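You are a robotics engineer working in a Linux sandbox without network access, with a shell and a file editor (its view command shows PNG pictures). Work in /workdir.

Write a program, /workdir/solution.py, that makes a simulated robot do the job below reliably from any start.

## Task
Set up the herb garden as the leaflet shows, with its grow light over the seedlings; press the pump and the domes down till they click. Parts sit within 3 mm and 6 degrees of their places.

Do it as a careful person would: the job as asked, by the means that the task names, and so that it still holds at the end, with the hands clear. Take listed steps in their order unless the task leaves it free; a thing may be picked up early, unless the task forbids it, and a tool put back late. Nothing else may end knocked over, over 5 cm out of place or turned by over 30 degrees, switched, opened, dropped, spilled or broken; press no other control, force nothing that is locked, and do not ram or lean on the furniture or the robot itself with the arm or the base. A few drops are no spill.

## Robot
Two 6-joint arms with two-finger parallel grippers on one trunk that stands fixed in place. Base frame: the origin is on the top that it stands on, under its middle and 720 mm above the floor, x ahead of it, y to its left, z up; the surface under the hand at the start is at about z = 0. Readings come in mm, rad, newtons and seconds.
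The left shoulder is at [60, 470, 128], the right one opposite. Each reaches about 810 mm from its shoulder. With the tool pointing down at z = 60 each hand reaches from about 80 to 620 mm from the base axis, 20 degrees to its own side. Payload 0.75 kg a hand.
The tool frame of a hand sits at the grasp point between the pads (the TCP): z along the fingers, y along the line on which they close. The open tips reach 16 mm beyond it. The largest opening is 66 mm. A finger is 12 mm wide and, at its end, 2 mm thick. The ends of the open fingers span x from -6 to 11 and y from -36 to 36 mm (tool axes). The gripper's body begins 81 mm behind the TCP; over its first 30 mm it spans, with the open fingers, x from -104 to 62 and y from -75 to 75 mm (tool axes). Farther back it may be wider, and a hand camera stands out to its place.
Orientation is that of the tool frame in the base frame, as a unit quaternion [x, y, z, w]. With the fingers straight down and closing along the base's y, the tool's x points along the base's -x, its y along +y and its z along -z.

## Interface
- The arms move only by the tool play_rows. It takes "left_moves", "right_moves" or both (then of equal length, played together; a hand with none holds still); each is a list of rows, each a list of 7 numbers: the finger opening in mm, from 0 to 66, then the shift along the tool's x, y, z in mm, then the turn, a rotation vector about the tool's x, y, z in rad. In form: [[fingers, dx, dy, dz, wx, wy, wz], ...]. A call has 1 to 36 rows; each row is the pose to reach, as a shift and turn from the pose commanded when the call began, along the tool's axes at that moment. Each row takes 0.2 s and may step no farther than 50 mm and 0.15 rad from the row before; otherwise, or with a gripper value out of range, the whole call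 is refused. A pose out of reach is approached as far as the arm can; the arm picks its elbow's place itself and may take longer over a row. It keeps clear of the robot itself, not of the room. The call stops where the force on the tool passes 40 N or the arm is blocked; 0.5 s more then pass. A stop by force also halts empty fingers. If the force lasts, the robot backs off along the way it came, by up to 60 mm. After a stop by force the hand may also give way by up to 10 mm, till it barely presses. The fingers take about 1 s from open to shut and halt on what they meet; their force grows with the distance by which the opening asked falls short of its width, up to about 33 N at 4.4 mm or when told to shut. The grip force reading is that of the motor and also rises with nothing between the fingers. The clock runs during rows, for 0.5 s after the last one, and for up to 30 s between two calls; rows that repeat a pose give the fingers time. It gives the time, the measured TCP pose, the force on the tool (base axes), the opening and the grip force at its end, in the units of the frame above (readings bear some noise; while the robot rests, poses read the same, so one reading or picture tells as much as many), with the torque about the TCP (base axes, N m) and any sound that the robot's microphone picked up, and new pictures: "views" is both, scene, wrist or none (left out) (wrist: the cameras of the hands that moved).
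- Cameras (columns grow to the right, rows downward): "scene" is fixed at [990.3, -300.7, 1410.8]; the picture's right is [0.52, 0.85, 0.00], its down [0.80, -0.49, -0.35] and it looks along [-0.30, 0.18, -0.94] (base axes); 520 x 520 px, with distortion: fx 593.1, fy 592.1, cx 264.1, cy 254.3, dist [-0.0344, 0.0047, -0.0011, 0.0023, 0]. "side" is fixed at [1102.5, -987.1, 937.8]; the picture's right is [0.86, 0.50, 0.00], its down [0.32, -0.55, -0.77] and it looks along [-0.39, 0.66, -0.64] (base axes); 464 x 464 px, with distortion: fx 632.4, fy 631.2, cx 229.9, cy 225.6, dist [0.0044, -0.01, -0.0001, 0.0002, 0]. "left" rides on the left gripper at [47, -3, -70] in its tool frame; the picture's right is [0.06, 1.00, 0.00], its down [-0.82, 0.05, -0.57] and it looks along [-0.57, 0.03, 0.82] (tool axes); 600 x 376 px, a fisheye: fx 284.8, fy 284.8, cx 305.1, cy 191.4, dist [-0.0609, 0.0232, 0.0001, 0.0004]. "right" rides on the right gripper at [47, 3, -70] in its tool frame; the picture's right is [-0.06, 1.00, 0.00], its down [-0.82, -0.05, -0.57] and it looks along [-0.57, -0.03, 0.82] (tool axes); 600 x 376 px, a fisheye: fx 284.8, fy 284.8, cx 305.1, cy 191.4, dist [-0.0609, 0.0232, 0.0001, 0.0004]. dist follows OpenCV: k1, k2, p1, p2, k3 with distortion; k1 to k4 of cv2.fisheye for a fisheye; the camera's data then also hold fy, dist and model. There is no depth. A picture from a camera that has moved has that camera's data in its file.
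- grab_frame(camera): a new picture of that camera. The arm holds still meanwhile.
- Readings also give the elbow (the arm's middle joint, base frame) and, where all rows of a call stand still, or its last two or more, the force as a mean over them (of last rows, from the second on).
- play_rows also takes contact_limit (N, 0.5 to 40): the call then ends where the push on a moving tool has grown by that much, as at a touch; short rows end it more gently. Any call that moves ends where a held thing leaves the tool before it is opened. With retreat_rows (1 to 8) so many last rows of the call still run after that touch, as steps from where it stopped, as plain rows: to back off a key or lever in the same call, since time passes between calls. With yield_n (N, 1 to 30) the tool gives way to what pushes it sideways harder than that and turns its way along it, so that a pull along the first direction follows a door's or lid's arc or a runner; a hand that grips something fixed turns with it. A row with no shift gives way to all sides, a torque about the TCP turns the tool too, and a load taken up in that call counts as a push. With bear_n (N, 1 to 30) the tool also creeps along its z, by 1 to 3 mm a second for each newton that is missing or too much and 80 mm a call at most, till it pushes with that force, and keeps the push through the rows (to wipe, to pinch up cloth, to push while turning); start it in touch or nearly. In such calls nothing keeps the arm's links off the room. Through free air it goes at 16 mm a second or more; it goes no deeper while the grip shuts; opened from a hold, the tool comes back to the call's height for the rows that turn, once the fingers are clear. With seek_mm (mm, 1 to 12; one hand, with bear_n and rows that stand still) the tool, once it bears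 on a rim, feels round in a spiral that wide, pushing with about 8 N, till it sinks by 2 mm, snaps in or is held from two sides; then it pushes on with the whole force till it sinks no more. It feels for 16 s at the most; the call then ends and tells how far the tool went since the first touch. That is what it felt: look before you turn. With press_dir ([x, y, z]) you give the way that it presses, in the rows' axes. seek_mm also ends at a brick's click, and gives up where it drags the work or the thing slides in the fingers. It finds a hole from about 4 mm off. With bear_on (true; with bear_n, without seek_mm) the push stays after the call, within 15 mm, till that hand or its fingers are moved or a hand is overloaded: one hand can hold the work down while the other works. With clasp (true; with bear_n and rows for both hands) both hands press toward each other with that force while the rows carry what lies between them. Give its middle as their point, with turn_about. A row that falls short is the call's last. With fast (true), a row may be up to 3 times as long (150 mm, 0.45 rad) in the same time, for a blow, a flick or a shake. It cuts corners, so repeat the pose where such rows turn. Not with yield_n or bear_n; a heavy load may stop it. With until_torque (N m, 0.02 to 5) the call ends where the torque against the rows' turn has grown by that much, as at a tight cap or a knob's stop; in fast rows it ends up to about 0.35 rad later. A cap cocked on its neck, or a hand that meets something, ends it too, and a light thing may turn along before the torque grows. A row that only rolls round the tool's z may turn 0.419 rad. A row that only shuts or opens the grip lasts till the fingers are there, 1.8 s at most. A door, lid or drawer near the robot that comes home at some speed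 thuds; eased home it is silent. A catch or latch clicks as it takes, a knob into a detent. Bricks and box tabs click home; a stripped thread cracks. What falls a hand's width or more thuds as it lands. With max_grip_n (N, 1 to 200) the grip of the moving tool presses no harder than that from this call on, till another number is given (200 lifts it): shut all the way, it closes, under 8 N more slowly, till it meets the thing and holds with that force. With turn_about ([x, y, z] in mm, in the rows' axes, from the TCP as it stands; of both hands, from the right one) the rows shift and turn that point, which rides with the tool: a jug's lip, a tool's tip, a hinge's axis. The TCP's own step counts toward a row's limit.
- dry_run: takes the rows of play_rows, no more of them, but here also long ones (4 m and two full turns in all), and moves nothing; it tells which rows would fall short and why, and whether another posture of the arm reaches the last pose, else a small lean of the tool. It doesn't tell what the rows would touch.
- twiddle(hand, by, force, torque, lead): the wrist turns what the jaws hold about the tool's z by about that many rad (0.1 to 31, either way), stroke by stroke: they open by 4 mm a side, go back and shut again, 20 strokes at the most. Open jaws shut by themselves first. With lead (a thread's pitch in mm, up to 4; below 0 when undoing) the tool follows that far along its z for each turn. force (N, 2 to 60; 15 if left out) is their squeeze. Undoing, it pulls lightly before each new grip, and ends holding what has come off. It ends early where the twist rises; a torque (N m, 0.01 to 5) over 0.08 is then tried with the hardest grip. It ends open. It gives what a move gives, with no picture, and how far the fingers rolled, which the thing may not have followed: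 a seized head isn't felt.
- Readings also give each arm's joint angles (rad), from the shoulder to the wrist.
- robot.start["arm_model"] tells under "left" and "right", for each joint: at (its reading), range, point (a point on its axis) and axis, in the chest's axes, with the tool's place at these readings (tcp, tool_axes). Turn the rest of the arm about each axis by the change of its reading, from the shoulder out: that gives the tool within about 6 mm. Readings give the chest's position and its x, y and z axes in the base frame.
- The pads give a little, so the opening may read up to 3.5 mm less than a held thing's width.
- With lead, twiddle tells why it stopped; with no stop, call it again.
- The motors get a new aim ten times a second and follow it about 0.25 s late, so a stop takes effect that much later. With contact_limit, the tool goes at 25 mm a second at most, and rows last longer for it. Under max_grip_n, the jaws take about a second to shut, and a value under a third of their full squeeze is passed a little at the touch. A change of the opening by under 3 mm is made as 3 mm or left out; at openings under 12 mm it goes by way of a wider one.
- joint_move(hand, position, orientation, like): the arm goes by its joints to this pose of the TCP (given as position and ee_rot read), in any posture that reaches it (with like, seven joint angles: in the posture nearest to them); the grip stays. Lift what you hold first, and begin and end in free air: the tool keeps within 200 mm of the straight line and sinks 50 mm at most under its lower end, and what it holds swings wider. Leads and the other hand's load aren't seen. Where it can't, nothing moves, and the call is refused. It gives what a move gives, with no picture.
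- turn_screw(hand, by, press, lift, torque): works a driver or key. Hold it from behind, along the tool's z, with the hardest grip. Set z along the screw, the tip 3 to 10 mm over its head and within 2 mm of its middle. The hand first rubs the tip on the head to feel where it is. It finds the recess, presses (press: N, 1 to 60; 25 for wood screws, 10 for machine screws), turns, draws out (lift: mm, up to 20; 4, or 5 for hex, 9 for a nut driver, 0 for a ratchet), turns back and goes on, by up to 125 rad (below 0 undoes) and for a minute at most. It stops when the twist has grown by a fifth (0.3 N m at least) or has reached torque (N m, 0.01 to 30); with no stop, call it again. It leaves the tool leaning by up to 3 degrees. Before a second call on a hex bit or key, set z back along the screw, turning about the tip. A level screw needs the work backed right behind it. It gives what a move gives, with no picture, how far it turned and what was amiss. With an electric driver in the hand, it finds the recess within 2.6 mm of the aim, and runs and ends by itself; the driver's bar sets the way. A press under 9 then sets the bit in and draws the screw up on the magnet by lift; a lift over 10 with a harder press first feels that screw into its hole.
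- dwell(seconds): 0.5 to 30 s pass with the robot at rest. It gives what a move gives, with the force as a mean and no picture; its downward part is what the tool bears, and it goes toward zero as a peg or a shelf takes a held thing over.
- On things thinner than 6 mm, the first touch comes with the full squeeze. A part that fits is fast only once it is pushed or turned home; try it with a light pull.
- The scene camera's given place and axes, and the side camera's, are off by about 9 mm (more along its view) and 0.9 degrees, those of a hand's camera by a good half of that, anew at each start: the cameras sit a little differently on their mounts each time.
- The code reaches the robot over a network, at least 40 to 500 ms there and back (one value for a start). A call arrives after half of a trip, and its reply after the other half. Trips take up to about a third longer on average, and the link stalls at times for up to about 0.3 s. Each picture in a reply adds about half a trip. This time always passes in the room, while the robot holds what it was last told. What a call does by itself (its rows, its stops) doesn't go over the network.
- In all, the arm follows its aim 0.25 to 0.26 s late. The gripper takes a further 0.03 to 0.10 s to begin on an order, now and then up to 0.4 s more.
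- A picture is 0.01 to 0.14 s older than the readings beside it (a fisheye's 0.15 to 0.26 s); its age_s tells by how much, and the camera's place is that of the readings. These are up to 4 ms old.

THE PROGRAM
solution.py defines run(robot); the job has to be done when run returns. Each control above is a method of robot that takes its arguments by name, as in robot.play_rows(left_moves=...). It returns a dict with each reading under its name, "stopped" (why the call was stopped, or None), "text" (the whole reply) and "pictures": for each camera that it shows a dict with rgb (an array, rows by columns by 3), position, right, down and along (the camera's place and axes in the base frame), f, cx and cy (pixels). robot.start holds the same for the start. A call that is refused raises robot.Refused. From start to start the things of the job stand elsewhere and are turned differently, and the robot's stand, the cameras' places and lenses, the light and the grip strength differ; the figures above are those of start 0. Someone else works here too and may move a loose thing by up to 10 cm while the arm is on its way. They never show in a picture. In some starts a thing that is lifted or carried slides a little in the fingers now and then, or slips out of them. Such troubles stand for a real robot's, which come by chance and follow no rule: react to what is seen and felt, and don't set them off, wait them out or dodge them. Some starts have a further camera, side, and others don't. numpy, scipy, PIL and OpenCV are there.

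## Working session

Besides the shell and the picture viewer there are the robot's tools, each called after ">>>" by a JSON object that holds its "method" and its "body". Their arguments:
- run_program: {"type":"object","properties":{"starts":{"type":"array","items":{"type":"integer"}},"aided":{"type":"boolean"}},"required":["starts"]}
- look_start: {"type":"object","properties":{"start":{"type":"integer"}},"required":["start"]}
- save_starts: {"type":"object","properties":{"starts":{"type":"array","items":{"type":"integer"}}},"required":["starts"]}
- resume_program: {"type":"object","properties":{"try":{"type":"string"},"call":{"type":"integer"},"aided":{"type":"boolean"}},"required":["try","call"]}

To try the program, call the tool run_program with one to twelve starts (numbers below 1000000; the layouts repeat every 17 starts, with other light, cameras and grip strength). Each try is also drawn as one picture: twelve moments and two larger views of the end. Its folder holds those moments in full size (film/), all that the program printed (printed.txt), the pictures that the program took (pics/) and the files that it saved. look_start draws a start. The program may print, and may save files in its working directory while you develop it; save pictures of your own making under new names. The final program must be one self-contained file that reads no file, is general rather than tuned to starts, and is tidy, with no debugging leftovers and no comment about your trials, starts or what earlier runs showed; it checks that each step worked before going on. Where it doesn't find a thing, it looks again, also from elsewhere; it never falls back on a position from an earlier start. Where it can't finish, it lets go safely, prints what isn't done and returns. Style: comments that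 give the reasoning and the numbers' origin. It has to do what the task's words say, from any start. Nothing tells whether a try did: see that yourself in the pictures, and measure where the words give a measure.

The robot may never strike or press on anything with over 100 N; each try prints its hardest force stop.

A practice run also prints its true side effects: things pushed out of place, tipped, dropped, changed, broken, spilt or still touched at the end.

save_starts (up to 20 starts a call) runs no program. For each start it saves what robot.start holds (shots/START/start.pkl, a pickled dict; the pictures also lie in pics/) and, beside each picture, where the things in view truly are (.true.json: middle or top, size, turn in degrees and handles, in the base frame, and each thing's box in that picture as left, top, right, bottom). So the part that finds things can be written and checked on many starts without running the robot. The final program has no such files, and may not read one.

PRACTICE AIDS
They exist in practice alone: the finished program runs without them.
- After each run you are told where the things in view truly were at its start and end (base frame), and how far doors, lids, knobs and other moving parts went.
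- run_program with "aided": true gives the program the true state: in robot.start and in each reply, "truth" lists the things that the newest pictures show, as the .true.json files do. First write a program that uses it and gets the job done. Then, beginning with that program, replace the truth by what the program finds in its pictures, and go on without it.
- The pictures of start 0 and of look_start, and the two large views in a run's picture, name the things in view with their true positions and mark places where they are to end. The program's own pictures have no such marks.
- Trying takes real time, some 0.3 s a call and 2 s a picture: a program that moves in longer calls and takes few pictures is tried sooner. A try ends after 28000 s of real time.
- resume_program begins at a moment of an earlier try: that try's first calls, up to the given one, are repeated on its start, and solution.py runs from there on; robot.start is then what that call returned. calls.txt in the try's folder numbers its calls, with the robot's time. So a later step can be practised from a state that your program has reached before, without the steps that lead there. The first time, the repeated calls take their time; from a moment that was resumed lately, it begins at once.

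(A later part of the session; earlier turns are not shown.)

```bash
cd /workdir && cat src/90_job.py
```

```text
# --------------------------------------------------------------------- the job

CLICKS = ("pump", "dome")
DROPPED_IN = ("pot", "seedling")        # they taper, and so find their own middle
HOVER = 6.0                             # a part is lined up this far over a mouth; closer, shadows blur its outline
# Where a part that sticks at a mouth is tried next (mm): the fits have about a millimetre of play all round.
TAPS = [np.zeros(3)] * 3 + [radius * rot_z(angle * DEG) @ X for radius, angles in ((1.2, (0, 180, 90, 270)), (2.4, (45, 225, 135, 315)))
                            for angle in angles]
TRIES = 14                              # steps and retries for one part


def only(grasp, width):
    return grasp[None], np.array([width]), np.zeros(1)


class Gardener(Watcher):
    """Takes the parts one by one and puts them into the tank."""

    def __init__(self, robot):
        super().__init__(robot)
        self.seats = {}                 # where each part in the garden belongs, in the tank's frame
        self.origins = {}               # where each part last lay on the table
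        self.tried = []                 # each arm and tool pose with which a part was gone for
        self.stop = None                # the held part's next stop, if that isn't the garden
        self.measured_by = None         # the arm that last measured the tank
        self.measured = None            # and the pose that it found

    # ------------------------------------------------------------ taking

    def plan(self, part, seat):
        """The arm and grasp with which to take a part, and the part's next stop; None if there is no way.
        The stop is None for the garden, else a pose with the grasp, if any, that takes the part over there."""
        grasps = grasps_of(part.kind)
        start, end = Station(self, part, part.pose, grasps), Station(self, part, self.tank.pose @ seat, grasps, final=True)
        for side, tool in self.tried:       # the part still lies there, so a grip like that one came to nothing
            unlike = (start.tools - tool) * [1, 1, 1, 0.02]
            start.costs[SIDES.index(side)] += ramp(np.sqrt(np.square(unlike).sum((-2, -1))), 0.8, 0.3)
        legs, cost = plan_for(self, part, self.tank, start, end)
        passing = part.kind in BALANCE and cost > 2 * LEG + 1 and hand_over_for(self, part, start, end)
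        if passing and passing[-1] < cost + 2:
            (side, grasp, twin), taker, frame, cost = passing
            stop = frame, (start.grasps[taker[1]], start.widths[taker[1]])
        elif legs:
            _, (side, grasp, twin), station, _ = legs[0]
            stop = None if station is end else (station.pose, None)
        else:
            return None
        return self.arms[SIDES[side]], (twins_of(part.kind)[twin] @ start.grasps[grasp], start.widths[grasp]), stop

    def grip(self, arm, part, grasp, width):
        """Measure a part, come at it, look once more and close the fingers on it."""
        planned = part.pose
        arm.fingers(opening_for(width))
        views = self.inspect(arm, part)
        if turn_between(part.kind, planned, part.pose) > 12 * DEG:
            raise Trouble(f"the {part.kind} lies otherwise than it seemed")
        self.go(arm, joints_for(arm.side, part.pose @ grasp @ BACKED))
        if not self.refit(part, views + [self.look(arm)], FINE):
            raise Trouble(f"the {part.kind} has moved")
        arm.settle(part.pose @ grasp @ BACKED, 2)
        arm.straight(part.pose @ grasp @ pose(-3 * Z), step=8)
        arm.settle(part.pose @ grasp, 1)
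        arm.width = width
        arm.fingers(0, max_grip_n=SQUEEZE[part.kind])
        if not arm.holds():
            arm.fingers(opening_for(width))
            arm.straight(arm.tool @ BACKED)
            raise Trouble(f"the fingers missed the {part.kind}")
        # The closing fingers have drawn the part to their middle.
        in_hand = inverse(arm.tool) @ part.pose
        arm.held = part
        arm.in_hand = arm.gripped = shifted(in_hand, -(in_hand @ grasp)[1, 3] * Y)

    def let_go(self, arm, opening):
        arm.held = None
        arm.fingers(opening)

    def in_hand_freedom(self, arm):
        """Between the pads a part slides, mostly downward, and turns round the line on which they close;
        a long one also droops."""
        if not arm.holds():
            raise Trouble(f"the {arm.held.kind} has slipped out")
        tool, droop = arm.tool, 3 if arm.held.kind in BALANCE else 1
        pads = tool @ pose(CONTACT, rot_y(np.arctan2(tool[2, 0], tool[2, 2])))
        return Freedom([arm.held], pads, [droop, 2 + droop, droop, 1, 0.5, 3], tool @ arm.gripped)

    def own_view(self, arm):
        """A picture from the hand that holds a part. The light can slide further down between the pads than a fit
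        seeks, so fits are also begun from lower down; one that the picture bears out clearly better is kept."""
        view, part, outcomes = self.look(arm), arm.held, []
        if part.kind == "light":
            for drop in (0, 5, 10, 15, 20):
                part.pose = shifted(arm.tool @ arm.in_hand, -drop * Z)
                fit([self.in_hand_freedom(arm)], [view], self.scenery, FINE, 0.01)
                outcomes.append((part.support - 0.07 * (drop > 0), drop, part.pose))
            _, drop, frame = max(outcomes, key=lambda outcome: outcome[0])
            if drop:
                arm.in_hand = arm.gripped = inverse(arm.tool) @ frame
            part.pose = arm.tool @ arm.in_hand
        return view

    def check_hold(self, arm):
        """See how the part sits in the hand."""
        view = self.own_view(arm)
        fit([self.in_hand_freedom(arm)], [view], self.scenery, COARSE[1:], 0.01)
        arm.in_hand = inverse(arm.tool) @ arm.held.pose

    def twin_for(self, arm, frame, final=False):
        """The twin in which the held part, as it really sits in the hand, can be brought to a pose; or None."""
        entry = Station(self, arm.held, frame, only(inverse(arm.in_hand), arm.width), final).choose(arm.side)
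        return entry and twins_of(arm.held.kind)[entry[2]]

    def hand_over(self, giver, frame, grasp, width):
        part, taker = giver.held, self.other(giver)
        self.go(giver, joints_for(giver.side, frame @ inverse(giver.in_hand)))
        self.check_hold(giver)
        self.grip(taker, part, grasp, width)
        self.stop = None
        self.let_go(giver, opening_for(giver.width))
        giver.straight(giver.tool @ BACKED)
        self.park(giver)
        self.check_hold(taker)

    def places_for(self, arm, wished):
        """Poses on the table for the held part: the wished ones, where it lay, then any."""
        yield from [*wished, *self.origins.get(arm.held, ())]
        for anywhere in (False, True):
            yield from (spot.pose for spot in spots_for(self, arm.held, self.tank, only(inverse(arm.in_hand), arm.width), anywhere))

    def set_down(self, arm, *wished, gaps=(0, 12)):
        """Put the held part on the table; with a gap under it if the fingers would be in the way. Tells whether there was a place."""
        for gap, frame in ((gap, frame) for gap in gaps for frame in self.places_for(arm, wished)):
            twin = self.twin_for(arm, shifted(frame, gap * Z))
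            if twin is not None:
                break
        else:
            return False
        frame = shifted(frame, gap * Z) @ twin
        self.go(arm, joints_for(arm.side, shifted(frame, LIFT * Z) @ inverse(arm.in_hand)))
        self.check_hold(arm)
        goal = frame @ inverse(arm.in_hand)
        arm.settle(shifted(goal, (BOARD + 4) * Z), 2)
        arm.lower(shifted(goal, -14 * Z), 4)
        arm.relax()
        self.let_go(arm, opening_for(arm.width))
        arm.straight(arm.tool @ BACKED)
        return True

    def draw_tank(self):
        """Drag the open tank by a wall toward the arms, back the way that it was moved; by less than the 5 cm
        that would put it out of place. Tells whether there was a way."""
        tank, grasps = self.tank, grasps_of("tank")
        back = (self.first_place - tank.centre) * [1, 1, 0]
        goal = shifted(tank.pose, 44 * (unit(back) if back[0] < -20 else -X))
        legs, _ = cheapest(Station(self, tank, tank.pose, grasps), [], Station(self, tank, goal, grasps))
        skin = apply(goal, tank.shape.skin)
        if not legs or any(thing.distance(skin, 10).min() < 3 for thing in self.things if thing not in self.garden):
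            return False
        side, grasp, _ = legs[0][1]
        arm, self.measured_by = self.arms[SIDES[side]], None
        self.park(self.other(arm))
        self.grip(arm, tank, grasps[0][grasp], grasps[1][grasp])
        try:
            arm.straight(shifted(arm.tool, (goal - tank.pose)[:3, 3] * [1, 1, 0]), step=4, free=False)
            arm.relax()
        finally:
            self.let_go(arm, opening_for(arm.width))
            for part in self.garden[1:]:
                part.pose = tank.pose @ self.seats[part]
        arm.straight(arm.tool @ BACKED)
        self.measure_garden(arm)
        return True

    def nudge(self, part):
        """Push a part that no hand can close on toward more room, and look where it has got to."""
        for arm in sorted(self.arms.values(), key=lambda arm: norm(SHOULDER[arm.side] - part.centre)):
            self.measure_garden(arm)
            self.park(self.other(arm))
            self.inspect(arm, part)
            stroke = stroke_for(self, arm.side, part, self.tank)
            if stroke:
                break
        else:
            return
        begin, end = stroke
        arm.fingers(0, max_grip_n=5)
        try:
            self.go(arm, joints_for(arm.side, begin @ BACKED))
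            arm.settle(begin @ BACKED, 1.5)
            arm.straight(begin, step=6, free=False)
            arm.straight(end, step=3, free=False)
            arm.straight(end @ BACKED, free=False)
            part.pose = shifted(part.pose, (end - begin)[:3, 3])
            self.park(arm)
        finally:
            self.measured_by = None
        arm.fingers(OPEN)
        self.find_again(part)

    # --------------------------------------------------------- putting in

    def measure_garden(self, arm):
        if self.measured_by is not arm:
            self.measured_by = None
            self.park(self.other(arm))
            self.inspect(arm, self.tank)
            self.measured_by, self.measured = arm, self.tank.pose

    def host(self, kind, seat):
        """The pot onto which a dome goes."""
        pots = [thing for thing in self.garden if thing.kind == "pot" and kind == "dome"]
        return min(pots, key=lambda pot: norm(self.seats[pot][:3, 3] - seat[:3, 3]), default=None)

    def target(self, kind, seat):
        """The pose for a part in the base frame. A dome's follows its pot, which has some play in the deck."""
        frame, host = self.tank.pose @ seat, self.host(kind, seat)
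        if host:
            frame[:2, 3] = apply(host.pose, 50 * Z)[:2]
        return frame

    def tool_at(self, arm, seat, height, offset=0):
        """The tool's pose that has the held part so high over its seat."""
        return shifted(self.target(arm.held.kind, seat), height * Z + offset) @ inverse(arm.in_hand)

    def height(self, arm, seat):
        """How high the held part's foot is over its seat, at its highest corner."""
        return local(self.target(arm.held.kind, seat), apply(arm.held.pose, arm.held.foot))[:, 2].max()

    def reached(self, arm, seat, stands):
        """The height after a touch. A long part turns in the fingers rather than hold the hand up, so it is looked at."""
        if arm.held.kind in BALANCE:
            self.sight(arm, seat, stands, COARSE[1:])
        return self.height(arm, seat)

    def sight(self, arm, seat, stands, reaches=FINE, least=0.2):
        """Measure the held part and the garden in the same pictures. The hand's own camera can't tell
        distances along its view, so the other hand's camera looks from the side, at each of its stands."""
        part, host, watcher = arm.held, self.host(arm.held.kind, seat), self.other(arm)

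        def adjust_to(views):
            freedoms = [Freedom(self.garden, pose(apply(self.tank.pose, RIM * Z)), [0.2, 0.2, 0.5, 1.5, 1.5, 0.8], self.measured),
                        self.in_hand_freedom(arm)]
            if host:
                freedoms.append(Freedom([host], host.pose @ pose(45 * Z), [0.5, 0.5, 0.01, 0.7, 0.7, 0.5], self.tank.pose @ self.seats[host]))
            fit(freedoms, views, self.scenery, reaches, [0.01] + [1.5] * (len(views) - 1))
            arm.in_hand = inverse(arm.tool) @ part.pose

        views = [self.own_view(arm)]
        adjust_to(views)
        verdicts = [verdict(self.tank, least)]
        for stand in sorted(stands, key=lambda q: np.abs(q - watcher.q).max()):
            if np.abs(stand - watcher.q).max() > 0.05:
                self.go(watcher, stand)
            # The two arms disagree by some millimetres, so first the other camera is put where its picture says.
            side = self.look(watcher)
            side.pose, = fit([Freedom(self.garden + [part], part.pose, [0.01] * 6)], [side], self.scenery, COARSE[:5], 4)
            verdicts.append(verdict(self.tank, least))
            if verdicts[-1] is not False:
                views.append(side)
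        if False in verdicts and True not in verdicts:
            self.measured_by = None
            raise Trouble("the tank has moved")
        if len(views) > 1:
            adjust_to(views)

    def watch(self, arm, seat):
        """Postures from which the other hand's camera sees the held part meet its place. A long part gets two,
        since its own hand's camera sees little of that."""
        part, watcher, mouth = arm.held, self.other(arm), MOUTHS[arm.held.kind][-1]
        tools = [self.tool_at(arm, seat, share * CLEAR[part.kind]) for share in (0, 0.5, 1)]
        ghosts = [Thing("unknown", tool @ arm.in_hand, part.shape) for tool in tools]
        ghosts += [Thing("unknown", piece.pose, piece.shape) for tool in (tools[0], tools[0] @ BACKED, tools[2])
                   for piece in arm_pieces(arm.side, joints_for(arm.side, tool), parting(part.kind, arm.width)) if not np.isnan(piece.pose).any()]
        points = apply(shifted(self.target(part.kind, seat), (mouth + 3) * Z), part.foot)
        steep = 0.5 if points[:, 2].max() < self.table + RIM else 0.8 if part.kind == "light" else 1.0
        stands, earlier = [], [types.SimpleNamespace(place=(tools[0] @ arm.camera)[:3, 3])]
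        with self.keeping_off(ghosts):
            for _ in range(2 if part.kind in BALANCE else 1):
                if self.take_stand(watcher, part, points, 150 + 60 * (part.kind == "deck"), earlier, steep):
                    stands.append(watcher.q)
                    earlier.append(types.SimpleNamespace(place=(watcher.tool @ watcher.camera)[:3, 3]))
        return stands

    def line_up(self, arm, seat, stands, height, offset=0):
        """Hold the part so high over its seat; look again after any large correction."""
        for _ in range(3):
            self.sight(arm, seat, stands)
            miss = norm((arm.held.pose[:3, 3] - self.target(arm.held.kind, seat)[:3, 3] - offset)[:2])
            arm.settle(self.tool_at(arm, seat, height, offset), 0.9)
            if miss < 3:
                return

    def add_to_garden(self, part, seat):
        part.pose = self.target(part.kind, seat)
        self.garden.append(part)
        self.seats[part] = seat

    def insert(self, arm, seat):
        """Put the held part into its place and let it go."""
        part, kind = arm.held, arm.held.kind
        self.measure_garden(arm)
        twin = self.twin_for(arm, self.target(kind, seat), final=True)
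        if twin is None:
            raise Misfit(f"the {kind} can't go in as it is held")
        seat = seat @ twin
        # A first look is taken from over the whole garden, in case that has been moved.
        top = max(thing.corners[:, 2].max() for thing in self.garden) - self.target(kind, seat)[2, 3]
        self.go(arm, raised(arm.side, joints_for(arm.side, self.tool_at(arm, seat, CLEAR[kind])), max(0, top + 15 - CLEAR[kind])))
        stands = self.watch(arm, seat)
        self.sight(arm, seat, stands, COARSE[1:], 0.35)
        self.go(arm, joints_for(arm.side, self.tool_at(arm, seat, CLEAR[kind])))
        clear = self.tool_at(arm, seat, CLEAR[kind])[2, 3]
        try:
            self.line_up(arm, seat, stands, CLEAR[kind] if kind == "dome" else MOUTHS[kind][0] + HOVER)
            if kind in DROPPED_IN:
                arm.lower(self.tool_at(arm, seat, lift_for(kind, inverse(arm.in_hand), arm.width) or -3), 12)
            else:
                for mouth in MOUTHS[kind]:
                    self.enter(arm, seat, stands, mouth)
            arm.relax()
            self.let_go(arm, parting(kind, arm.width))
            self.add_to_garden(part, seat)
        finally:
            if kind == "light" and not arm.held:        # its bar is over the fingers
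                arm.straight(arm.tool @ BACKED, step=9)
            else:
                arm.rise(clear - arm.tool[2, 3])
        self.park(self.other(arm))

    def enter(self, arm, seat, stands, mouth):
        """Feel for a mouth with the held part, and after the last one take it all the way home."""
        kind, clicks = arm.held.kind, arm.clicks
        # Aimed so much too deep, a part that misses the mouth bears on the rim with about 3 N.
        depth = 5 if kind == "deck" else 7
        for offset in TAPS:
            arm.straight(self.tool_at(arm, seat, mouth + HOVER, offset), step=6, free=False)
            self.line_up(arm, seat, stands, mouth + HOVER, offset)
            arm.straight(self.tool_at(arm, seat, mouth - depth, offset), step=4, free=False)
            if self.reached(arm, seat, stands) < mouth - 2 and (mouth != MOUTHS[kind][-1] or self.press_home(arm, seat, stands, offset, clicks)):
                return
        raise Misfit(f"the {kind} won't go in")

    def press_home(self, arm, seat, stands, offset, clicks):
        """Lower the held part till it bears, and push it straight down, harder and harder, till it clicks or,
        if it has no catch, is at the bottom. Tells whether it is."""
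        kind = arm.held.kind

        def home():
            return arm.clicks > clicks if kind in CLICKS else self.reached(arm, seat, stands) < 3

        # The catches take up to 25 N, and the joints' friction up to 8 N more.
        for force in (7, 12, 16, 20, 24, 27, 30, 33, 33) if kind in CLICKS else (5, 8, 8):
            if force < 11 and self.height(arm, seat) > 0:
                arm.lower(self.tool_at(arm, seat, -4, offset), 10)
            done = home()
            if done or kind == "deck" or (kind in CLICKS and self.height(arm, seat) > 6):
                break
            # The robot's own limit of 40 N, friction included, may end a push.
            with contextlib.suppress(Stopped):
                arm.push(joints_for(arm.side, self.tool_at(arm, seat, self.height(arm, seat), offset)), arm.held.pose[:3, 3], -force * Z)
        else:
            done = home()
        arm.relax()
        return done

    def offset(self, part):
        """How far a part, as last measured, lies off its seat. The light leans in its socket, so its foot counts."""
        point = part.middle * (part.kind != "light")
        return apply(part.pose, point) - apply(self.tank.pose @ self.seats[part], point)

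    def sits(self, part):
        """Whether a part is down on its seat within the task's 3 mm and 6 degrees. Sideways a seat leaves under 2 mm
        of play, less than a faint outline can be measured to; so there only a plain miss counts."""
        offset = self.offset(part)
        return norm(offset[:2]) < 6 and -5 < offset[2] < 3 and turn_between(part.kind, part.pose, self.tank.pose @ self.seats[part]) < 6 * DEG

    def confirm(self, arm, part):
        """Measure a part that was let go; if it doesn't sit in its place, it counts as loose again."""
        views, points = [], some_points(part)
        points = points[points[:, 2] > self.table + (DECK_TOP if len(self.garden) > 4 else 0)]
        for _ in range(2):
            views = self.study(arm, part, points, 140 + 0.5 * part.radius, 2, views)
            fit([Freedom(self.garden, pose(apply(self.tank.pose, RIM * Z)), [0.3, 0.3, 2, 3, 3, 2]),
                 Freedom([part], pose(part.centre), [3, 3, 3, 2, 2, 3])], views, self.scenery, COARSE[1:])
            self.measured_by, self.measured = arm, self.tank.pose
            if verdict(part) is not False and self.sits(part):
                # It rests level on its seat, so only where it lies within its play is worth keeping.
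                part.pose = shifted(self.tank.pose @ self.seats[part], np.clip(self.offset(part), -1.2, 1.2) * [1, 1, 0])
                return
        self.garden.remove(part)
        if verdict(part) is False:
            self.find_again(part)
        raise Trouble(f"the {part.kind} doesn't sit in its place")

    # ------------------------------------------------------------ the whole

    def take(self, kind, seat, begun):
        """Pick up a loose part of a kind; one that was begun with comes first."""
        loose = [thing for thing in self.things if thing.kind == kind and thing not in self.garden]
        # A part that lies needs a slanting hand at the tank, for which there is more room early on.
        loose.sort(key=lambda thing: (thing is not begun, thing.pose[2, 2] > 0.9, norm(thing.centre - self.tank.centre)))
        for part in loose:
            plan = self.plan(part, seat)
            if plan:
                return part, *plan
        # Beyond x = 500 a hand may not reach the tank's floor.
        if not (len(self.garden) < 4 and self.tank.centre[0] > 500 and self.draw_tank()):
            self.nudge(loose[0])
        raise Trouble(f"no way to take a {kind}")

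    def lift(self, arm, part, grasp):
        # The hand that is to put the part in measures the garden while it is still empty.
        if not self.stop or self.stop[1]:
            self.measure_garden(self.other(arm) if self.stop else arm)
        self.park(self.other(arm))
        self.tried.append((arm.side, part.pose @ grasp[0]))
        self.grip(arm, part, *grasp)
        if (np.abs(local(self.tank.pose, part.centre)[:2]) > [150, 70]).any():
            self.origins[part] = [part.pose]
        arm.rise(LIFT)
        self.check_hold(arm)

    def recover(self, part, seat, afresh):
        """After a step has failed: find a part that has slipped out; to begin afresh, set down one that hasn't."""
        arm = self.holder(part)
        if arm is None:
            return
        arm.relax()
        if arm.holds():
            if afresh:
                self.park(self.other(arm))
                self.set_down(arm)
            return
        self.let_go(arm, arm.width)
        if norm((part.pose - self.target(part.kind, seat))[:2, 3]) > 20:
            self.find_again(part)
        else:       # it may have fallen into its place; if it has a catch, it is taken again to be pressed home
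            self.add_to_garden(part, seat)
            self.confirm(arm, part)
            if part.kind in CLICKS:
                self.garden.remove(part)

    def install(self, kind, seat):
        """Bring a part to a seat, by way of the table or the other hand if need be."""
        part, troubles = None, []
        for _ in range(TRIES):
            try:
                if troubles and part:
                    self.recover(part, seat, len(troubles) > 1 or isinstance(troubles[-1], Misfit))
                    if part in self.garden:
                        return
                if not (part and self.holder(part)):
                    troubles = []
                    part, arm, grasp, self.stop = self.take(kind, seat, part)
                    self.lift(arm, part, grasp)
                if self.stop and not self.stop[1]:
                    if not self.set_down(self.holder(part), self.stop[0]):
                        raise Trouble(f"no place to set the {kind} down")
                    continue
                if self.stop:
                    self.hand_over(self.holder(part), self.stop[0], *self.stop[1])
                arm = self.holder(part)
                self.insert(arm, seat)
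                self.confirm(arm, part)
                return
            except Lost:
                raise
            except Trouble as trouble:
                print(f"{trouble}; trying again")
                troubles.append(trouble)
        raise Trouble(f"the {kind} could not be put in")

    def work(self):
        """The leaflet's steps, in their order."""
        self.survey()
        for kind, place in (("float", TUBE), ("pump", 0 * X), ("deck", 0 * X)):
            self.install(kind, pose(place + LEVEL[kind] * Z))
        for kind in ("pot", "seedling", "dome"):
            # The hole furthest from the parts comes first, so that no part is carried over another.
            supply = np.mean([thing.centre for thing in self.things if thing.kind == kind], 0)
            for x in sorted(HOLES, key=lambda x: -norm(apply(self.tank.pose, x * X) - supply)):
                self.install(kind, pose(x * X + LEVEL[kind] * Z))
        self.install("light", pose(SOCKET + LEVEL["light"] * Z))

    def withdraw(self):
        """Set down whatever is still held, and take the hands clear."""
        for arm in self.arms.values():
            with contextlib.suppress(Trouble):
                if arm.held and arm.holds():
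                    self.set_down(arm, gaps=(0, 12, 40, 80))
        for arm in self.arms.values():
            with contextlib.suppress(Trouble):
                self.park(arm)

    def undone(self):
        """The parts that are not in the garden."""
        counts = {kind: STOCK[kind] - sum(part.kind == kind for part in self.garden) for kind in LEVEL}
        return [f"{count} x {kind}" for kind, count in counts.items() if count]


def run(robot):
    gardener = Gardener(robot)
    try:
        gardener.work()
    except Trouble as trouble:
        print("Stopped:", trouble)
    gardener.withdraw()
    print("Not put in: " + ", ".join(gardener.undone()) if gardener.undone() else "The herb garden is set up.")
```

```bash
cd /workdir && cat src/10_geometry.py src/20_camera.py src/30_calibration.py src/40_arm.py
```

```text
"""Set up the herb garden as its leaflet shows.

Units are mm, radians and newtons; poses are 4 x 4 matrices in the base frame.
"""
import contextlib
import functools
import itertools
import re
import types

import cv2
import numpy as np
from scipy.spatial import ConvexHull
from scipy.spatial.transform import Rotation

DEG = np.pi / 180
X, Y, Z = np.eye(3)


class Trouble(Exception):
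    """A step did not work out; the text says which."""


class Stopped(Trouble):
    """The robot ended a move early."""


class Unreachable(Trouble):
    """A pose is beyond the arm."""


class Misfit(Trouble):
    """A part doesn't go in as it is held."""


class Lost(Trouble):
    """A thing is nowhere to be seen."""


# ---------------------------------------------------------------- geometry

def rot_x(a):
    c, s = np.cos(a), np.sin(a)
    return np.array([[1.0, 0, 0], [0, c, -s], [0, s, c]])


def rot_y(a):
    c, s = np.cos(a), np.sin(a)
    return np.array([[c, 0, s], [0, 1.0, 0], [-s, 0, c]])


def rot_z(a):
    c, s = np.cos(a), np.sin(a)
    return np.array([[c, -s, 0], [s, c, 0], [0, 0, 1.0]])


def turn(vector):
    """The rotation matrix of a rotation vector."""
    return cv2.Rodrigues(np.array(vector, float))[0]


def turn_of(matrix):
    """The rotation vector of a rotation matrix."""
    return Rotation.from_matrix(matrix).as_rotvec()


def pose(place=(0, 0, 0), axes=None):
    result = np.eye(4)
    result[:3, 3] = place
    if axes is not None:
        result[:3, :3] = axes
    return result


def inverse(frame):
    """Solved in full: with a mere transpose, rounding errors would triple whenever a pose is turned about itself."""
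    return np.linalg.inv(frame)


def apply(frame, points):
    return np.asarray(points, float) @ frame[:3, :3].T + frame[:3, 3]


def local(frame, points):
    return (np.asarray(points, float) - frame[:3, 3]) @ frame[:3, :3]


def shifted(frame, shift):
    return pose(frame[:3, 3] + shift, frame[:3, :3])


def twisted(frame, twist):
    """The frame turned about its own origin by twist[:3] and moved by twist[3:] (base axes)."""
    return pose(frame[:3, 3] + twist[3:], turn(twist[:3]) @ frame[:3, :3])


def twist_to(start, goal):
    return np.r_[turn_of(goal[:3, :3] @ start[:3, :3].T), goal[:3, 3] - start[:3, 3]]


def norm(vectors):
    return np.sqrt(np.sum(np.square(vectors), axis=-1))


def unit(vectors):
    vectors = np.asarray(vectors, float)
    return vectors / (norm(vectors)[..., None] + 1e-12)


def angle_between(a, b):
    return np.arccos(np.clip(np.sum(unit(a) * unit(b), axis=-1), -1, 1))


def cross_matrix(v):
    zero = np.zeros(v.shape[:-1])
    x, y, z = v[..., 0], v[..., 1], v[..., 2]
    return np.stack([zero, -z, y, z, zero, -x, -y, x, zero], -1).reshape(v.shape + (3,))


def hand_axes(heading, lean, roll=0.0):
    """Tool axes with the fingers leaning from straight down toward the heading."""
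    return rot_z(heading) @ rot_y(np.pi - lean) @ rot_z(roll)


# -------------------------------------------------------------- kinematics
# Link lengths and joint ranges are those of robot.start["arm_model"]. The six angles used here
# are waist, shoulder, elbow, forearm roll, wrist pitch and wrist roll; the left arm reports
# waist and rolls with the opposite sign.

SIDES = ("left", "right")
SHOULDER = {"left": np.array([60.0, 470, 128]), "right": np.array([60.0, -470, 128])}
UPPER_ARM = np.array([59.55, 0, 300])
UPPER_LENGTH, FOREARM, HAND = norm(UPPER_ARM), 300.0, 200.0
CRANK = np.arctan2(UPPER_ARM[0], UPPER_ARM[2])
JOINT_LOW = np.array([-3.05, -1.81, 0.03, -3.05, -1.83, -3.05])
JOINT_HIGH = np.array([3.05, 1.22, 3.10, 3.05, 2.19, 3.05])


def chain(side, q):
    """The tool's pose, and a point on each joint's axis with that axis."""
    base = SHOULDER[side]
    waist = rot_z(q[0])
    elbow = base + waist @ rot_y(q[1]) @ UPPER_ARM
    forearm = waist @ rot_y(q[1] + q[2])
    wrist = elbow + forearm[:, 2] * FOREARM
    rolled = forearm @ rot_z(q[3])
    tool = rolled @ rot_y(q[4]) @ rot_z(q[5])
    points = np.array([base, base, elbow, elbow, wrist, wrist])
    axes = np.array([Z, waist[:, 1], waist[:, 1], forearm[:, 2], rolled[:, 1], tool[:, 2]])
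    return pose(wrist + tool[:, 2] * HAND, tool), points, axes


def forward(side, q):
    return chain(side, q)[0]


def joints_for(side, tools):
    """Joint angles (elbow up, wrist bent down) for one tool pose or a stack; NaN out of reach."""
    axes = tools[..., :3, :3]
    wrist = tools[..., :3, 3] - axes[..., 2] * HAND - SHOULDER[side]
    cosine = (np.sum(wrist ** 2, -1) - UPPER_LENGTH ** 2 - FOREARM ** 2) / (2 * UPPER_LENGTH * FOREARM)
    bend = np.arccos(np.where(np.abs(cosine) <= 1, cosine, np.nan))
    waist = np.arctan2(wrist[..., 1], wrist[..., 0])
    shoulder = (np.arctan2(norm(wrist[..., :2]), wrist[..., 2]) - CRANK
                - np.arctan2(FOREARM * np.sin(bend), UPPER_LENGTH + FOREARM * np.cos(bend)))
    slope = shoulder + bend + CRANK
    cw, sw, cs, ss = np.cos(waist), np.sin(waist), np.cos(slope), np.sin(slope)
    forearm = np.stack([cw * cs, sw * cs, -ss, -sw, cw, 0 * cw, cw * ss, sw * ss, cs], -1)
    m = forearm.reshape(axes.shape) @ axes
    return np.stack([waist, shoulder, bend + CRANK, np.arctan2(m[..., 1, 2], m[..., 0, 2]),
                     np.arccos(np.clip(m[..., 2, 2], -1, 1)), np.arctan2(m[..., 2, 1], -m[..., 2, 0])], -1)


# ----------------------------------------------------------------- cameras

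class View:
    """One picture with its lens and the camera's pose (axes: right, down, along)."""

    def __init__(self, name, picture):
        self.name = name
        self.rgb = picture["rgb"]
        self.focal = np.array([picture["f"], picture.get("fy", picture["f"])])
        self.centre = np.array([picture["cx"], picture["cy"]])
        self.dist = np.r_[picture.get("dist", []), np.zeros(5)]
        self.fisheye = picture.get("model") == "fisheye"
        axes = np.array([picture["right"], picture["down"], picture["along"]]).T
        self.pose = pose(picture["position"], Rotation.from_matrix(axes).as_matrix())
        self.q = None          # the arm's joint readings
        self.cover = []        # the hands and what they held, which hide things in this picture
        self.cast = np.zeros(2)
        self.cache = {}

    @property
    def place(self):
        return self.pose[:3, 3]

    def _stretch(self, angle):
        k, square = self.dist, angle * angle
        return 1 + square * (k[0] + square * (k[1] + square * (k[2] + square * k[3])))

    def pixels_of(self, seen):
        """Pixels of points given in the camera's axes."""
        if self.fisheye:
            radius = norm(seen[..., :2]) + 1e-9
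            angle = np.arctan2(radius, seen[..., 2])
            return seen[..., :2] * (angle * self._stretch(angle) / radius)[..., None] * self.focal + self.centre
        k = self.dist
        depth = np.maximum(seen[..., 2], 1e-6)
        x, y = np.clip(seen[..., 0] / depth, -2, 2), np.clip(seen[..., 1] / depth, -2, 2)
        square = x * x + y * y
        gain = 1 + square * (k[0] + square * (k[1] + square * k[4]))
        return np.stack([x * gain + 2 * k[2] * x * y + k[3] * (square + 2 * x * x),
                         y * gain + k[2] * (square + 2 * y * y) + 2 * k[3] * x * y], -1) * self.focal + self.centre

    def project(self, points):
        return self.pixels_of(local(self.pose, points))

    def bearings(self, pixels):
        """Unit rays through pixels, in the camera's axes."""
        flat = (np.asarray(pixels, float) - self.centre) / self.focal
        if self.fisheye:
            radius = norm(flat) + 1e-9
            angle = radius
            for _ in range(8):
                angle = radius / self._stretch(angle)
            return np.concatenate([flat * (np.sin(angle) / radius)[..., None], np.cos(angle)[..., None]], -1)
        ray = np.concatenate([flat, np.ones(flat.shape[:-1] + (1,))], -1)
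        for _ in range(6):
            ray[..., :2] += flat - (self.pixels_of(ray) - self.centre) / self.focal
        return unit(ray)

    def rays(self, pixels):
        return self.bearings(pixels) @ self.pose[:3, :3].T

    def at_height(self, pixels, height):
        rays = self.rays(pixels)
        return self.place + rays * ((height - self.place[2]) / rays[..., 2])[..., None]


# ------------------------------------------------------------- calibration
# The joints' zeros are off by a degree or two and a hand camera sits some millimetres off its
# given place, but both stay the same during a run. They are found by bundle adjustment: features
# of the room, seen from many postures, must each stay in one place.

def features(view, free):
    """Bearings and RootSIFT descriptors of the picture's features where the mask is free."""
    grey = cv2.cvtColor(view.rgb, cv2.COLOR_RGB2GRAY)
    keys, codes = cv2.SIFT_create(900, contrastThreshold=0.012).detectAndCompute(grey, free.astype(np.uint8))
    if len(keys) < 2:
        return np.zeros((0, 3)), np.zeros((0, 128), np.float32)
    pixels = np.array([key.pt for key in keys]) - 0.25      # OpenCV's SIFT reports a quarter pixel too far
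    return view.bearings(pixels), np.sqrt(codes / codes.sum(1, keepdims=True))


def matches(view_a, found_a, view_b, found_b):
    """Index pairs of features that look alike and fit one motion of the camera."""
    if min(len(found_a[0]), len(found_b[0])) < 15:
        return []
    likeness = found_a[1] @ found_b[1].T
    a = np.arange(len(likeness))
    b = likeness.argmax(1)
    second, best = np.partition(likeness, -2, axis=1)[:, -2:].T
    keep = (likeness.argmax(0)[b] == a) & (1 - best < 0.6 * (1 - second))
    a, b = a[keep], b[keep]
    ray_a, ray_b = found_a[0][a], found_b[0][b]
    plane = unit(np.cross(view_b.place - view_a.place, ray_a @ view_a.pose[:3, :3].T))
    # The readings are good to some degrees, which bounds how far a match lies off its epipolar plane.
    keep = (np.abs(np.sum(plane * (ray_b @ view_b.pose[:3, :3].T), 1)) < 0.2) & (ray_a[:, 2] > 0.3) & (ray_b[:, 2] > 0.3)
    a, b, ray_a, ray_b = a[keep], b[keep], ray_a[keep], ray_b[keep]
    if len(a) < 12:
        return []
    _, fits = cv2.findEssentialMat(ray_a[:, :2] / ray_a[:, 2:], ray_b[:, :2] / ray_b[:, 2:], np.eye(3),
                                   cv2.RANSAC, 0.99, 0.005, 300)
    if fits is None or np.count_nonzero(fits) < 11:
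        return []
    return list(zip(a[fits[:, 0] > 0], b[fits[:, 0] > 0]))


def feature_tracks(views, found):
    """Lists of (view, feature) that show one and the same point."""
    parent = {}

    def root(node):
        while parent.setdefault(node, node) != node:
            node = parent[node]
        return node

    for i, j in itertools.combinations(range(len(views)), 2):
        if views[i].pose[:3, 2] @ views[j].pose[:3, 2] > 0.3:
            for a, b in matches(views[i], found[i], views[j], found[j]):
                parent[root((i, a))] = root((j, b))
    groups = {}
    for node in list(parent):
        groups.setdefault(root(node), []).append(node)
    return [group for group in groups.values() if len({i for i, _ in group}) == len(group)]


def camera_and_slopes(side, q, mount, error):
    """A hand camera's pose for an arm's twelve errors (joints, mount), and its slopes by them."""
    tool, points, axes = chain(side, q + error[:6])
    camera = tool @ twisted(mount, error[6:])
    slopes = np.zeros((6, 12))
    slopes[:3, :6] = axes.T
    slopes[3:, :6] = np.cross(axes, camera[:3, 3] - points).T
    slopes[:3, 6:9] = slopes[3:, 9:] = tool[:3, :3]
    return camera, slopes


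def adjust(views, found, mounts):
    """Each arm's twelve errors, and how unsure they leave a point just ahead of its camera (mm)."""
    tracks = feature_tracks(views, found)
    if len(tracks) < 100:
        raise Trouble("the hand cameras see too little to calibrate the arms")
    n, m = len(views), len(tracks)
    view_of = np.array([i for track in tracks for i, _ in track])
    point_of = np.array([k for k, track in enumerate(tracks) for _ in track])
    seen = np.array([found[i][0][f] for track in tracks for i, f in track])
    sideways = unit(np.cross(seen, Y))
    across = np.stack([sideways, np.cross(seen, sideways)], 1)
    # A point is a direction and an inverse distance from its first camera, so that far ones are no trouble.
    anchor = np.array([views[track[0][0]].place for track in tracks])
    direction = np.array([views[i].pose[:3, :3] @ found[i][0][f] for (i, f), *_ in tracks])
    nearness = np.full(m, 1 / 1500)
    # Unknowns: both arms' errors, then each picture's own small error from the readings' noise.
    spread = np.r_[np.tile([1.5 * DEG] * 6 + [0.6 * DEG] * 3 + [5] * 3, 2), np.tile([0.06 * DEG] * 3 + [0.3] * 3, n)]
    errors = np.zeros(len(spread))
    for step in range(24):
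        tolerance = max(0.9, 20 * 0.78 ** step) / views[0].focal[0]
        cameras, slopes = np.zeros((n, 4, 4)), np.c_[np.zeros((6 * n, 24)), np.eye(6 * n)]
        for i, view in enumerate(views):
            first = 12 * SIDES.index(view.name)
            camera, slopes[6 * i:6 * i + 6, first:first + 12] = camera_and_slopes(
                view.name, view.q, mounts[view.name], errors[first:first + 12])
            cameras[i] = twisted(camera, errors[24 + 6 * i:30 + 6 * i])
        base = anchor[point_of] - cameras[view_of, :3, 3]
        ray = direction[point_of] + nearness[point_of, None] * base
        by_ray = across @ cameras[view_of, :3, :3].transpose(0, 2, 1) / norm(ray)[:, None, None]
        miss = (by_ray @ ray[:, :, None])[:, :, 0]
        by_end = by_ray - (by_ray @ unit(ray)[:, :, None]) * unit(ray)[:, None, :]
        swing = unit(np.cross(direction, [0.1, 0.2, 1]))
        swings = np.stack([swing, np.cross(direction, swing)], 2)
        root = (2 / tolerance / (1 + (norm(miss) / tolerance) ** 2))[:, None, None]
        by_camera = root * np.concatenate([by_ray @ cross_matrix(ray), -by_end * nearness[point_of, None, None]], 2)
        by_point = root * np.concatenate([by_end @ swings[point_of], by_end @ base[:, :, None]], 2)
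        miss = root * miss[:, :, None]
        point_info, point_pull = np.tile(np.diag([10, 10, 1e5]), (m, 1, 1)), np.zeros((m, 3, 1))
        np.add.at(point_info, point_of, by_point.transpose(0, 2, 1) @ by_point)
        np.add.at(point_pull, point_of, by_point.transpose(0, 2, 1) @ miss)
        info, pull = np.zeros((n, n, 6, 6)), np.zeros((n, 6, 1))
        np.add.at(info, (view_of, view_of), by_camera.transpose(0, 2, 1) @ by_camera)
        np.add.at(pull, view_of, by_camera.transpose(0, 2, 1) @ miss)
        # The points are eliminated (Schur complement), which leaves a small system.
        whiten = np.linalg.inv(np.linalg.cholesky(point_info))
        link = np.zeros((m, n, 3, 6))
        link[point_of, view_of] = whiten[point_of] @ by_point.transpose(0, 2, 1) @ by_camera
        link = link.transpose(0, 2, 1, 3).reshape(3 * m, 6 * n)
        point_pull = (whiten @ point_pull).ravel()
        info = slopes.T @ (info.transpose(0, 2, 1, 3).reshape(6 * n, 6 * n) - link.T @ link) @ slopes + np.diag(spread ** -2.0)
        pull = slopes.T @ (pull.ravel() - link.T @ point_pull) + errors / spread ** 2
        change = -np.linalg.solve(info, pull) * (step >= 2)     # at first the points settle alone
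        errors += change
        moved = -(whiten.transpose(0, 2, 1) @ (point_pull + link @ (slopes @ change)).reshape(m, 3, 1))
        direction = unit(direction + (swings @ moved[:, :2])[:, :, 0])
        nearness = np.clip(nearness + moved[:, 2, 0], 1e-5, 1 / 60)
    doubt = np.linalg.inv(info)[:24, :24]
    unsure = 0.0
    for i in range(n):
        twist = slopes[6 * i:6 * i + 6, :24]
        ahead = twist[3:] - cross_matrix(100 * cameras[i, :3, 2]) @ twist[:3]
        unsure = max(unsure, np.sqrt(np.trace(ahead @ doubt @ ahead.T)))
    return {"left": errors[:12], "right": errors[12:24]}, unsure


# -------------------------------------------------------------------- arms
# A joint is a spring with dry friction: it trails a moving command by a fixed angle, and inside
# that band it creeps toward the command. So each command leads its joint by the band, and comes
# back to the middle at the end. The bands and the sag are measured on this arm, in degrees.

BAND = np.array([0.12, 1.15, 0.45, 0.12, 0.25, 0.1]) * DEG
CREEP_ROWS = np.array([25, 100, 7, 10, 7, 15])                  # the creep's time constants, in rows
STIFFNESS = np.array([160.0, 240, 290, 60, 140, 16]) * 1000     # N mm / rad
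OPEN = 66.0


def sag(q):
    """How far the arm's weight holds the joints off their command."""
    reach = UPPER_LENGTH * np.sin(q[1] + CRANK) + FOREARM * np.sin(q[1] + q[2])
    return np.array([0, 0.004 * (reach - 115), 0.45, 0, 0.03, 0]) * DEG


def line(start, goal, shift, angle=None):
    """Poses on the straight line after start, up to the goal, in steps of at most this shift and angle."""
    twist = twist_to(start, goal)
    count = int(np.ceil(max(norm(twist[3:]) / shift, norm(twist[:3]) / (angle or shift / 300), 1e-9)))
    return np.array([twisted(start, twist * k / count) for k in range(1, count + 1)])


def arm_pieces(side, q, opening):
    """An arm's hand and links as things."""
    tool, points, axes = chain(side, q)
    links = [(points[0], unit(points[2] - points[0])), (points[2], axes[3])]
    return [Thing("hand", tool, hand_shape(round(opening)))] + [
        Thing("link", pose(start, np.c_[np.cross(axes[1], along), axes[1], along]), LINK) for start, along in links]


class Arm:
    """One arm. Its joints (q) and poses are the true ones, as far as it is calibrated."""

    def __init__(self, robot, side):
        self.robot, self.side = robot, side
        self.errors = np.zeros(12)
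        self.cast = np.zeros(2)
        self.asked = OPEN
        self.held = None               # the thing in the hand, its pose in the tool's frame and its width
        self.in_hand = None
        self.gripped = None            # its pose in the tool's frame when the fingers closed
        self.width = 0.0
        self.clicks = 0                # how many were heard while this arm moved
        self.note(robot.start)
        self.mount = inverse(self.tool) @ View(side, robot.start["pictures"][side]).pose
        self.command = self.reading - sag(self.reading)

    def note(self, reply):
        axes = Rotation.from_quat(reply[self.side + "_ee_rot"]).as_matrix()
        mirror = -1 if self.side == "left" else 1
        angles = np.delete(reply[self.side + "_joint angles"], 2) * [mirror, 1, 1, mirror, 1, mirror]
        # Pose and joint angles each bear their own noise, so their mean is the better reading.
        from_pose = joints_for(self.side, pose(reply[self.side + "_position"], axes))
        self.reading = np.where(np.abs(from_pose - angles) < DEG, (from_pose + angles) / 2, angles)
        self.opening = reply[self.side + "_width"]
        self.reply = reply
        if self.held:
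            self.held.pose = self.tool @ self.in_hand

    @property
    def q(self):
        return self.reading + self.errors[:6]

    @property
    def tool(self):
        return forward(self.side, self.q)

    @property
    def camera(self):
        """The camera's pose in the tool's frame."""
        return twisted(self.mount, self.errors[6:])

    def pieces(self):
        return arm_pieces(self.side, self.q, self.opening)

    def locate(self, view):
        tool = forward(self.side, view.q + self.errors[:6])
        view.pose, view.cover[0].pose, view.cast = tool @ self.camera, tool, self.cast

    def send(self, commands, **options):
        """Play these joint commands as rows, within the limits for a row and for a call."""
        if np.isnan(commands).any():
            raise Unreachable("a place is out of the arm's reach")
        poses = [forward(self.side, self.command)]
        for command in commands:
            poses += list(line(poses[-1], forward(self.side, command), 48, 0.144))
        self.command = commands[-1]
        for first in range(1, len(poses), 36):
            rows = [[float(value) for value in (self.asked, *row[:3, 3], *turn_of(row[:3, :3]))]
                    for row in inverse(poses[first - 1]) @ poses[first:first + 36]]
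            try:
                self.note(self.robot.play_rows(**{self.side + "_moves": rows}, **options))
                stopped = self.reply["stopped"]
                self.clicks += bool(re.search("heard:.*(snap|click)", self.reply["text"]))
            except self.robot.Refused as refusal:
                stopped = f"a move was refused: {refusal}"
            if stopped:
                self.command = self.reading - sag(self.reading)
                raise Stopped(stopped)

    def follow(self, path, free=True):
        """Go through these joint angles, one for each row. In free air, what the arm then misses its
        goal by is a load or a slip in the books of its command, and is allowed for from then on."""
        for part in np.array_split(np.asarray(path) - self.errors[:6], 1 + len(path) // 27):
            rest = part - np.array([sag(q) for q in part])
            speed = np.diff(np.vstack([self.reading, part]), axis=0)
            lead = np.clip(speed * CREEP_ROWS * len(part) / (len(part) + 1.5), -BAND, BAND)
            self.send([*(rest + lead), rest[-1] + lead[-1], rest[-1]])
            if free:
                miss = norm(twist_to(forward(self.side, self.reading), forward(self.side, part[-1]))[3:])
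                self.command = self.command + (self.reading - part[-1]) * 3 / max(miss, 5)

    def straight(self, goal, step=12, free=True):
        path = joints_for(self.side, line(self.tool, goal, step))
        if np.isnan(path).any() or (path[:, 2] < CRANK + 0.12).any():
            raise Unreachable("a place is out of the arm's reach")
        self.follow(path, free)

    def rise(self, height):
        """Go up; straight, as far as the arm reaches."""
        try:
            self.straight(shifted(self.tool, height * Z), step=9)
        except Unreachable:
            self.follow(np.linspace(self.q, raised(self.side, self.q, height), int(abs(height) / 9) + 2)[1:])

    def settle(self, goal, within):
        """Move to a pose and correct what the move left over. Each move lands some 0.5 mm aside and
        over 1 mm high or low by chance, so a few tries get all that can be got."""
        for _ in range(4):
            twist = twist_to(self.tool, goal)
            if norm(twist[3:] * [1, 1, 0.4]) < within and norm(twist[:3]) < within / 120:
                return
            self.straight(goal, step=9)
        if norm(twist_to(self.tool, goal)[3:]) > 6:
            raise Trouble("something is in the hand's way")

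    def lower(self, goal, stage):
        """Go down to a pose by stages; stop, and tell so, where something holds the hand up. The arm
        gives about 2 mm a newton, so it then bears down with a few newtons."""
        for stop in line(self.tool, goal, stage):
            self.straight(stop, step=5, free=False)
            if self.tool[2, 3] - stop[2, 3] > 4:
                return False
        return True

    def push(self, q, point, force):
        """Stay at a posture and push with a force (a vector) at a point. Each joint's spring is wound up
        by its share of the force; a command that merely lies deeper would also shove sideways."""
        _, points, axes = chain(self.side, q)
        reading = q - self.errors[:6]
        self.send([reading - sag(reading) + np.sum(axes * np.cross(point - points, force), 1) / STIFFNESS] * 4)

    def relax(self):
        """Stop bearing on anything, so that the hand doesn't jump when the fingers open."""
        self.send([self.reading - sag(self.reading)] * 2)

    def fingers(self, opening, **options):
        """Open or shut the fingers, and wait till they rest."""
        self.asked = float(np.clip(opening, 0, OPEN))
        for _ in range(4):
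            before = self.opening
            self.send([self.command] * 2, **options)
            if min(abs(self.opening - before), abs(self.opening - self.asked) - 1) < 0.5:
                return

    def holds(self):
        """Whether the fingers stand as wide as what they should hold; the pads give up to 3.5 mm."""
        return self.width - min(5.5, 0.8 * self.width) < self.opening < self.width + 4
```

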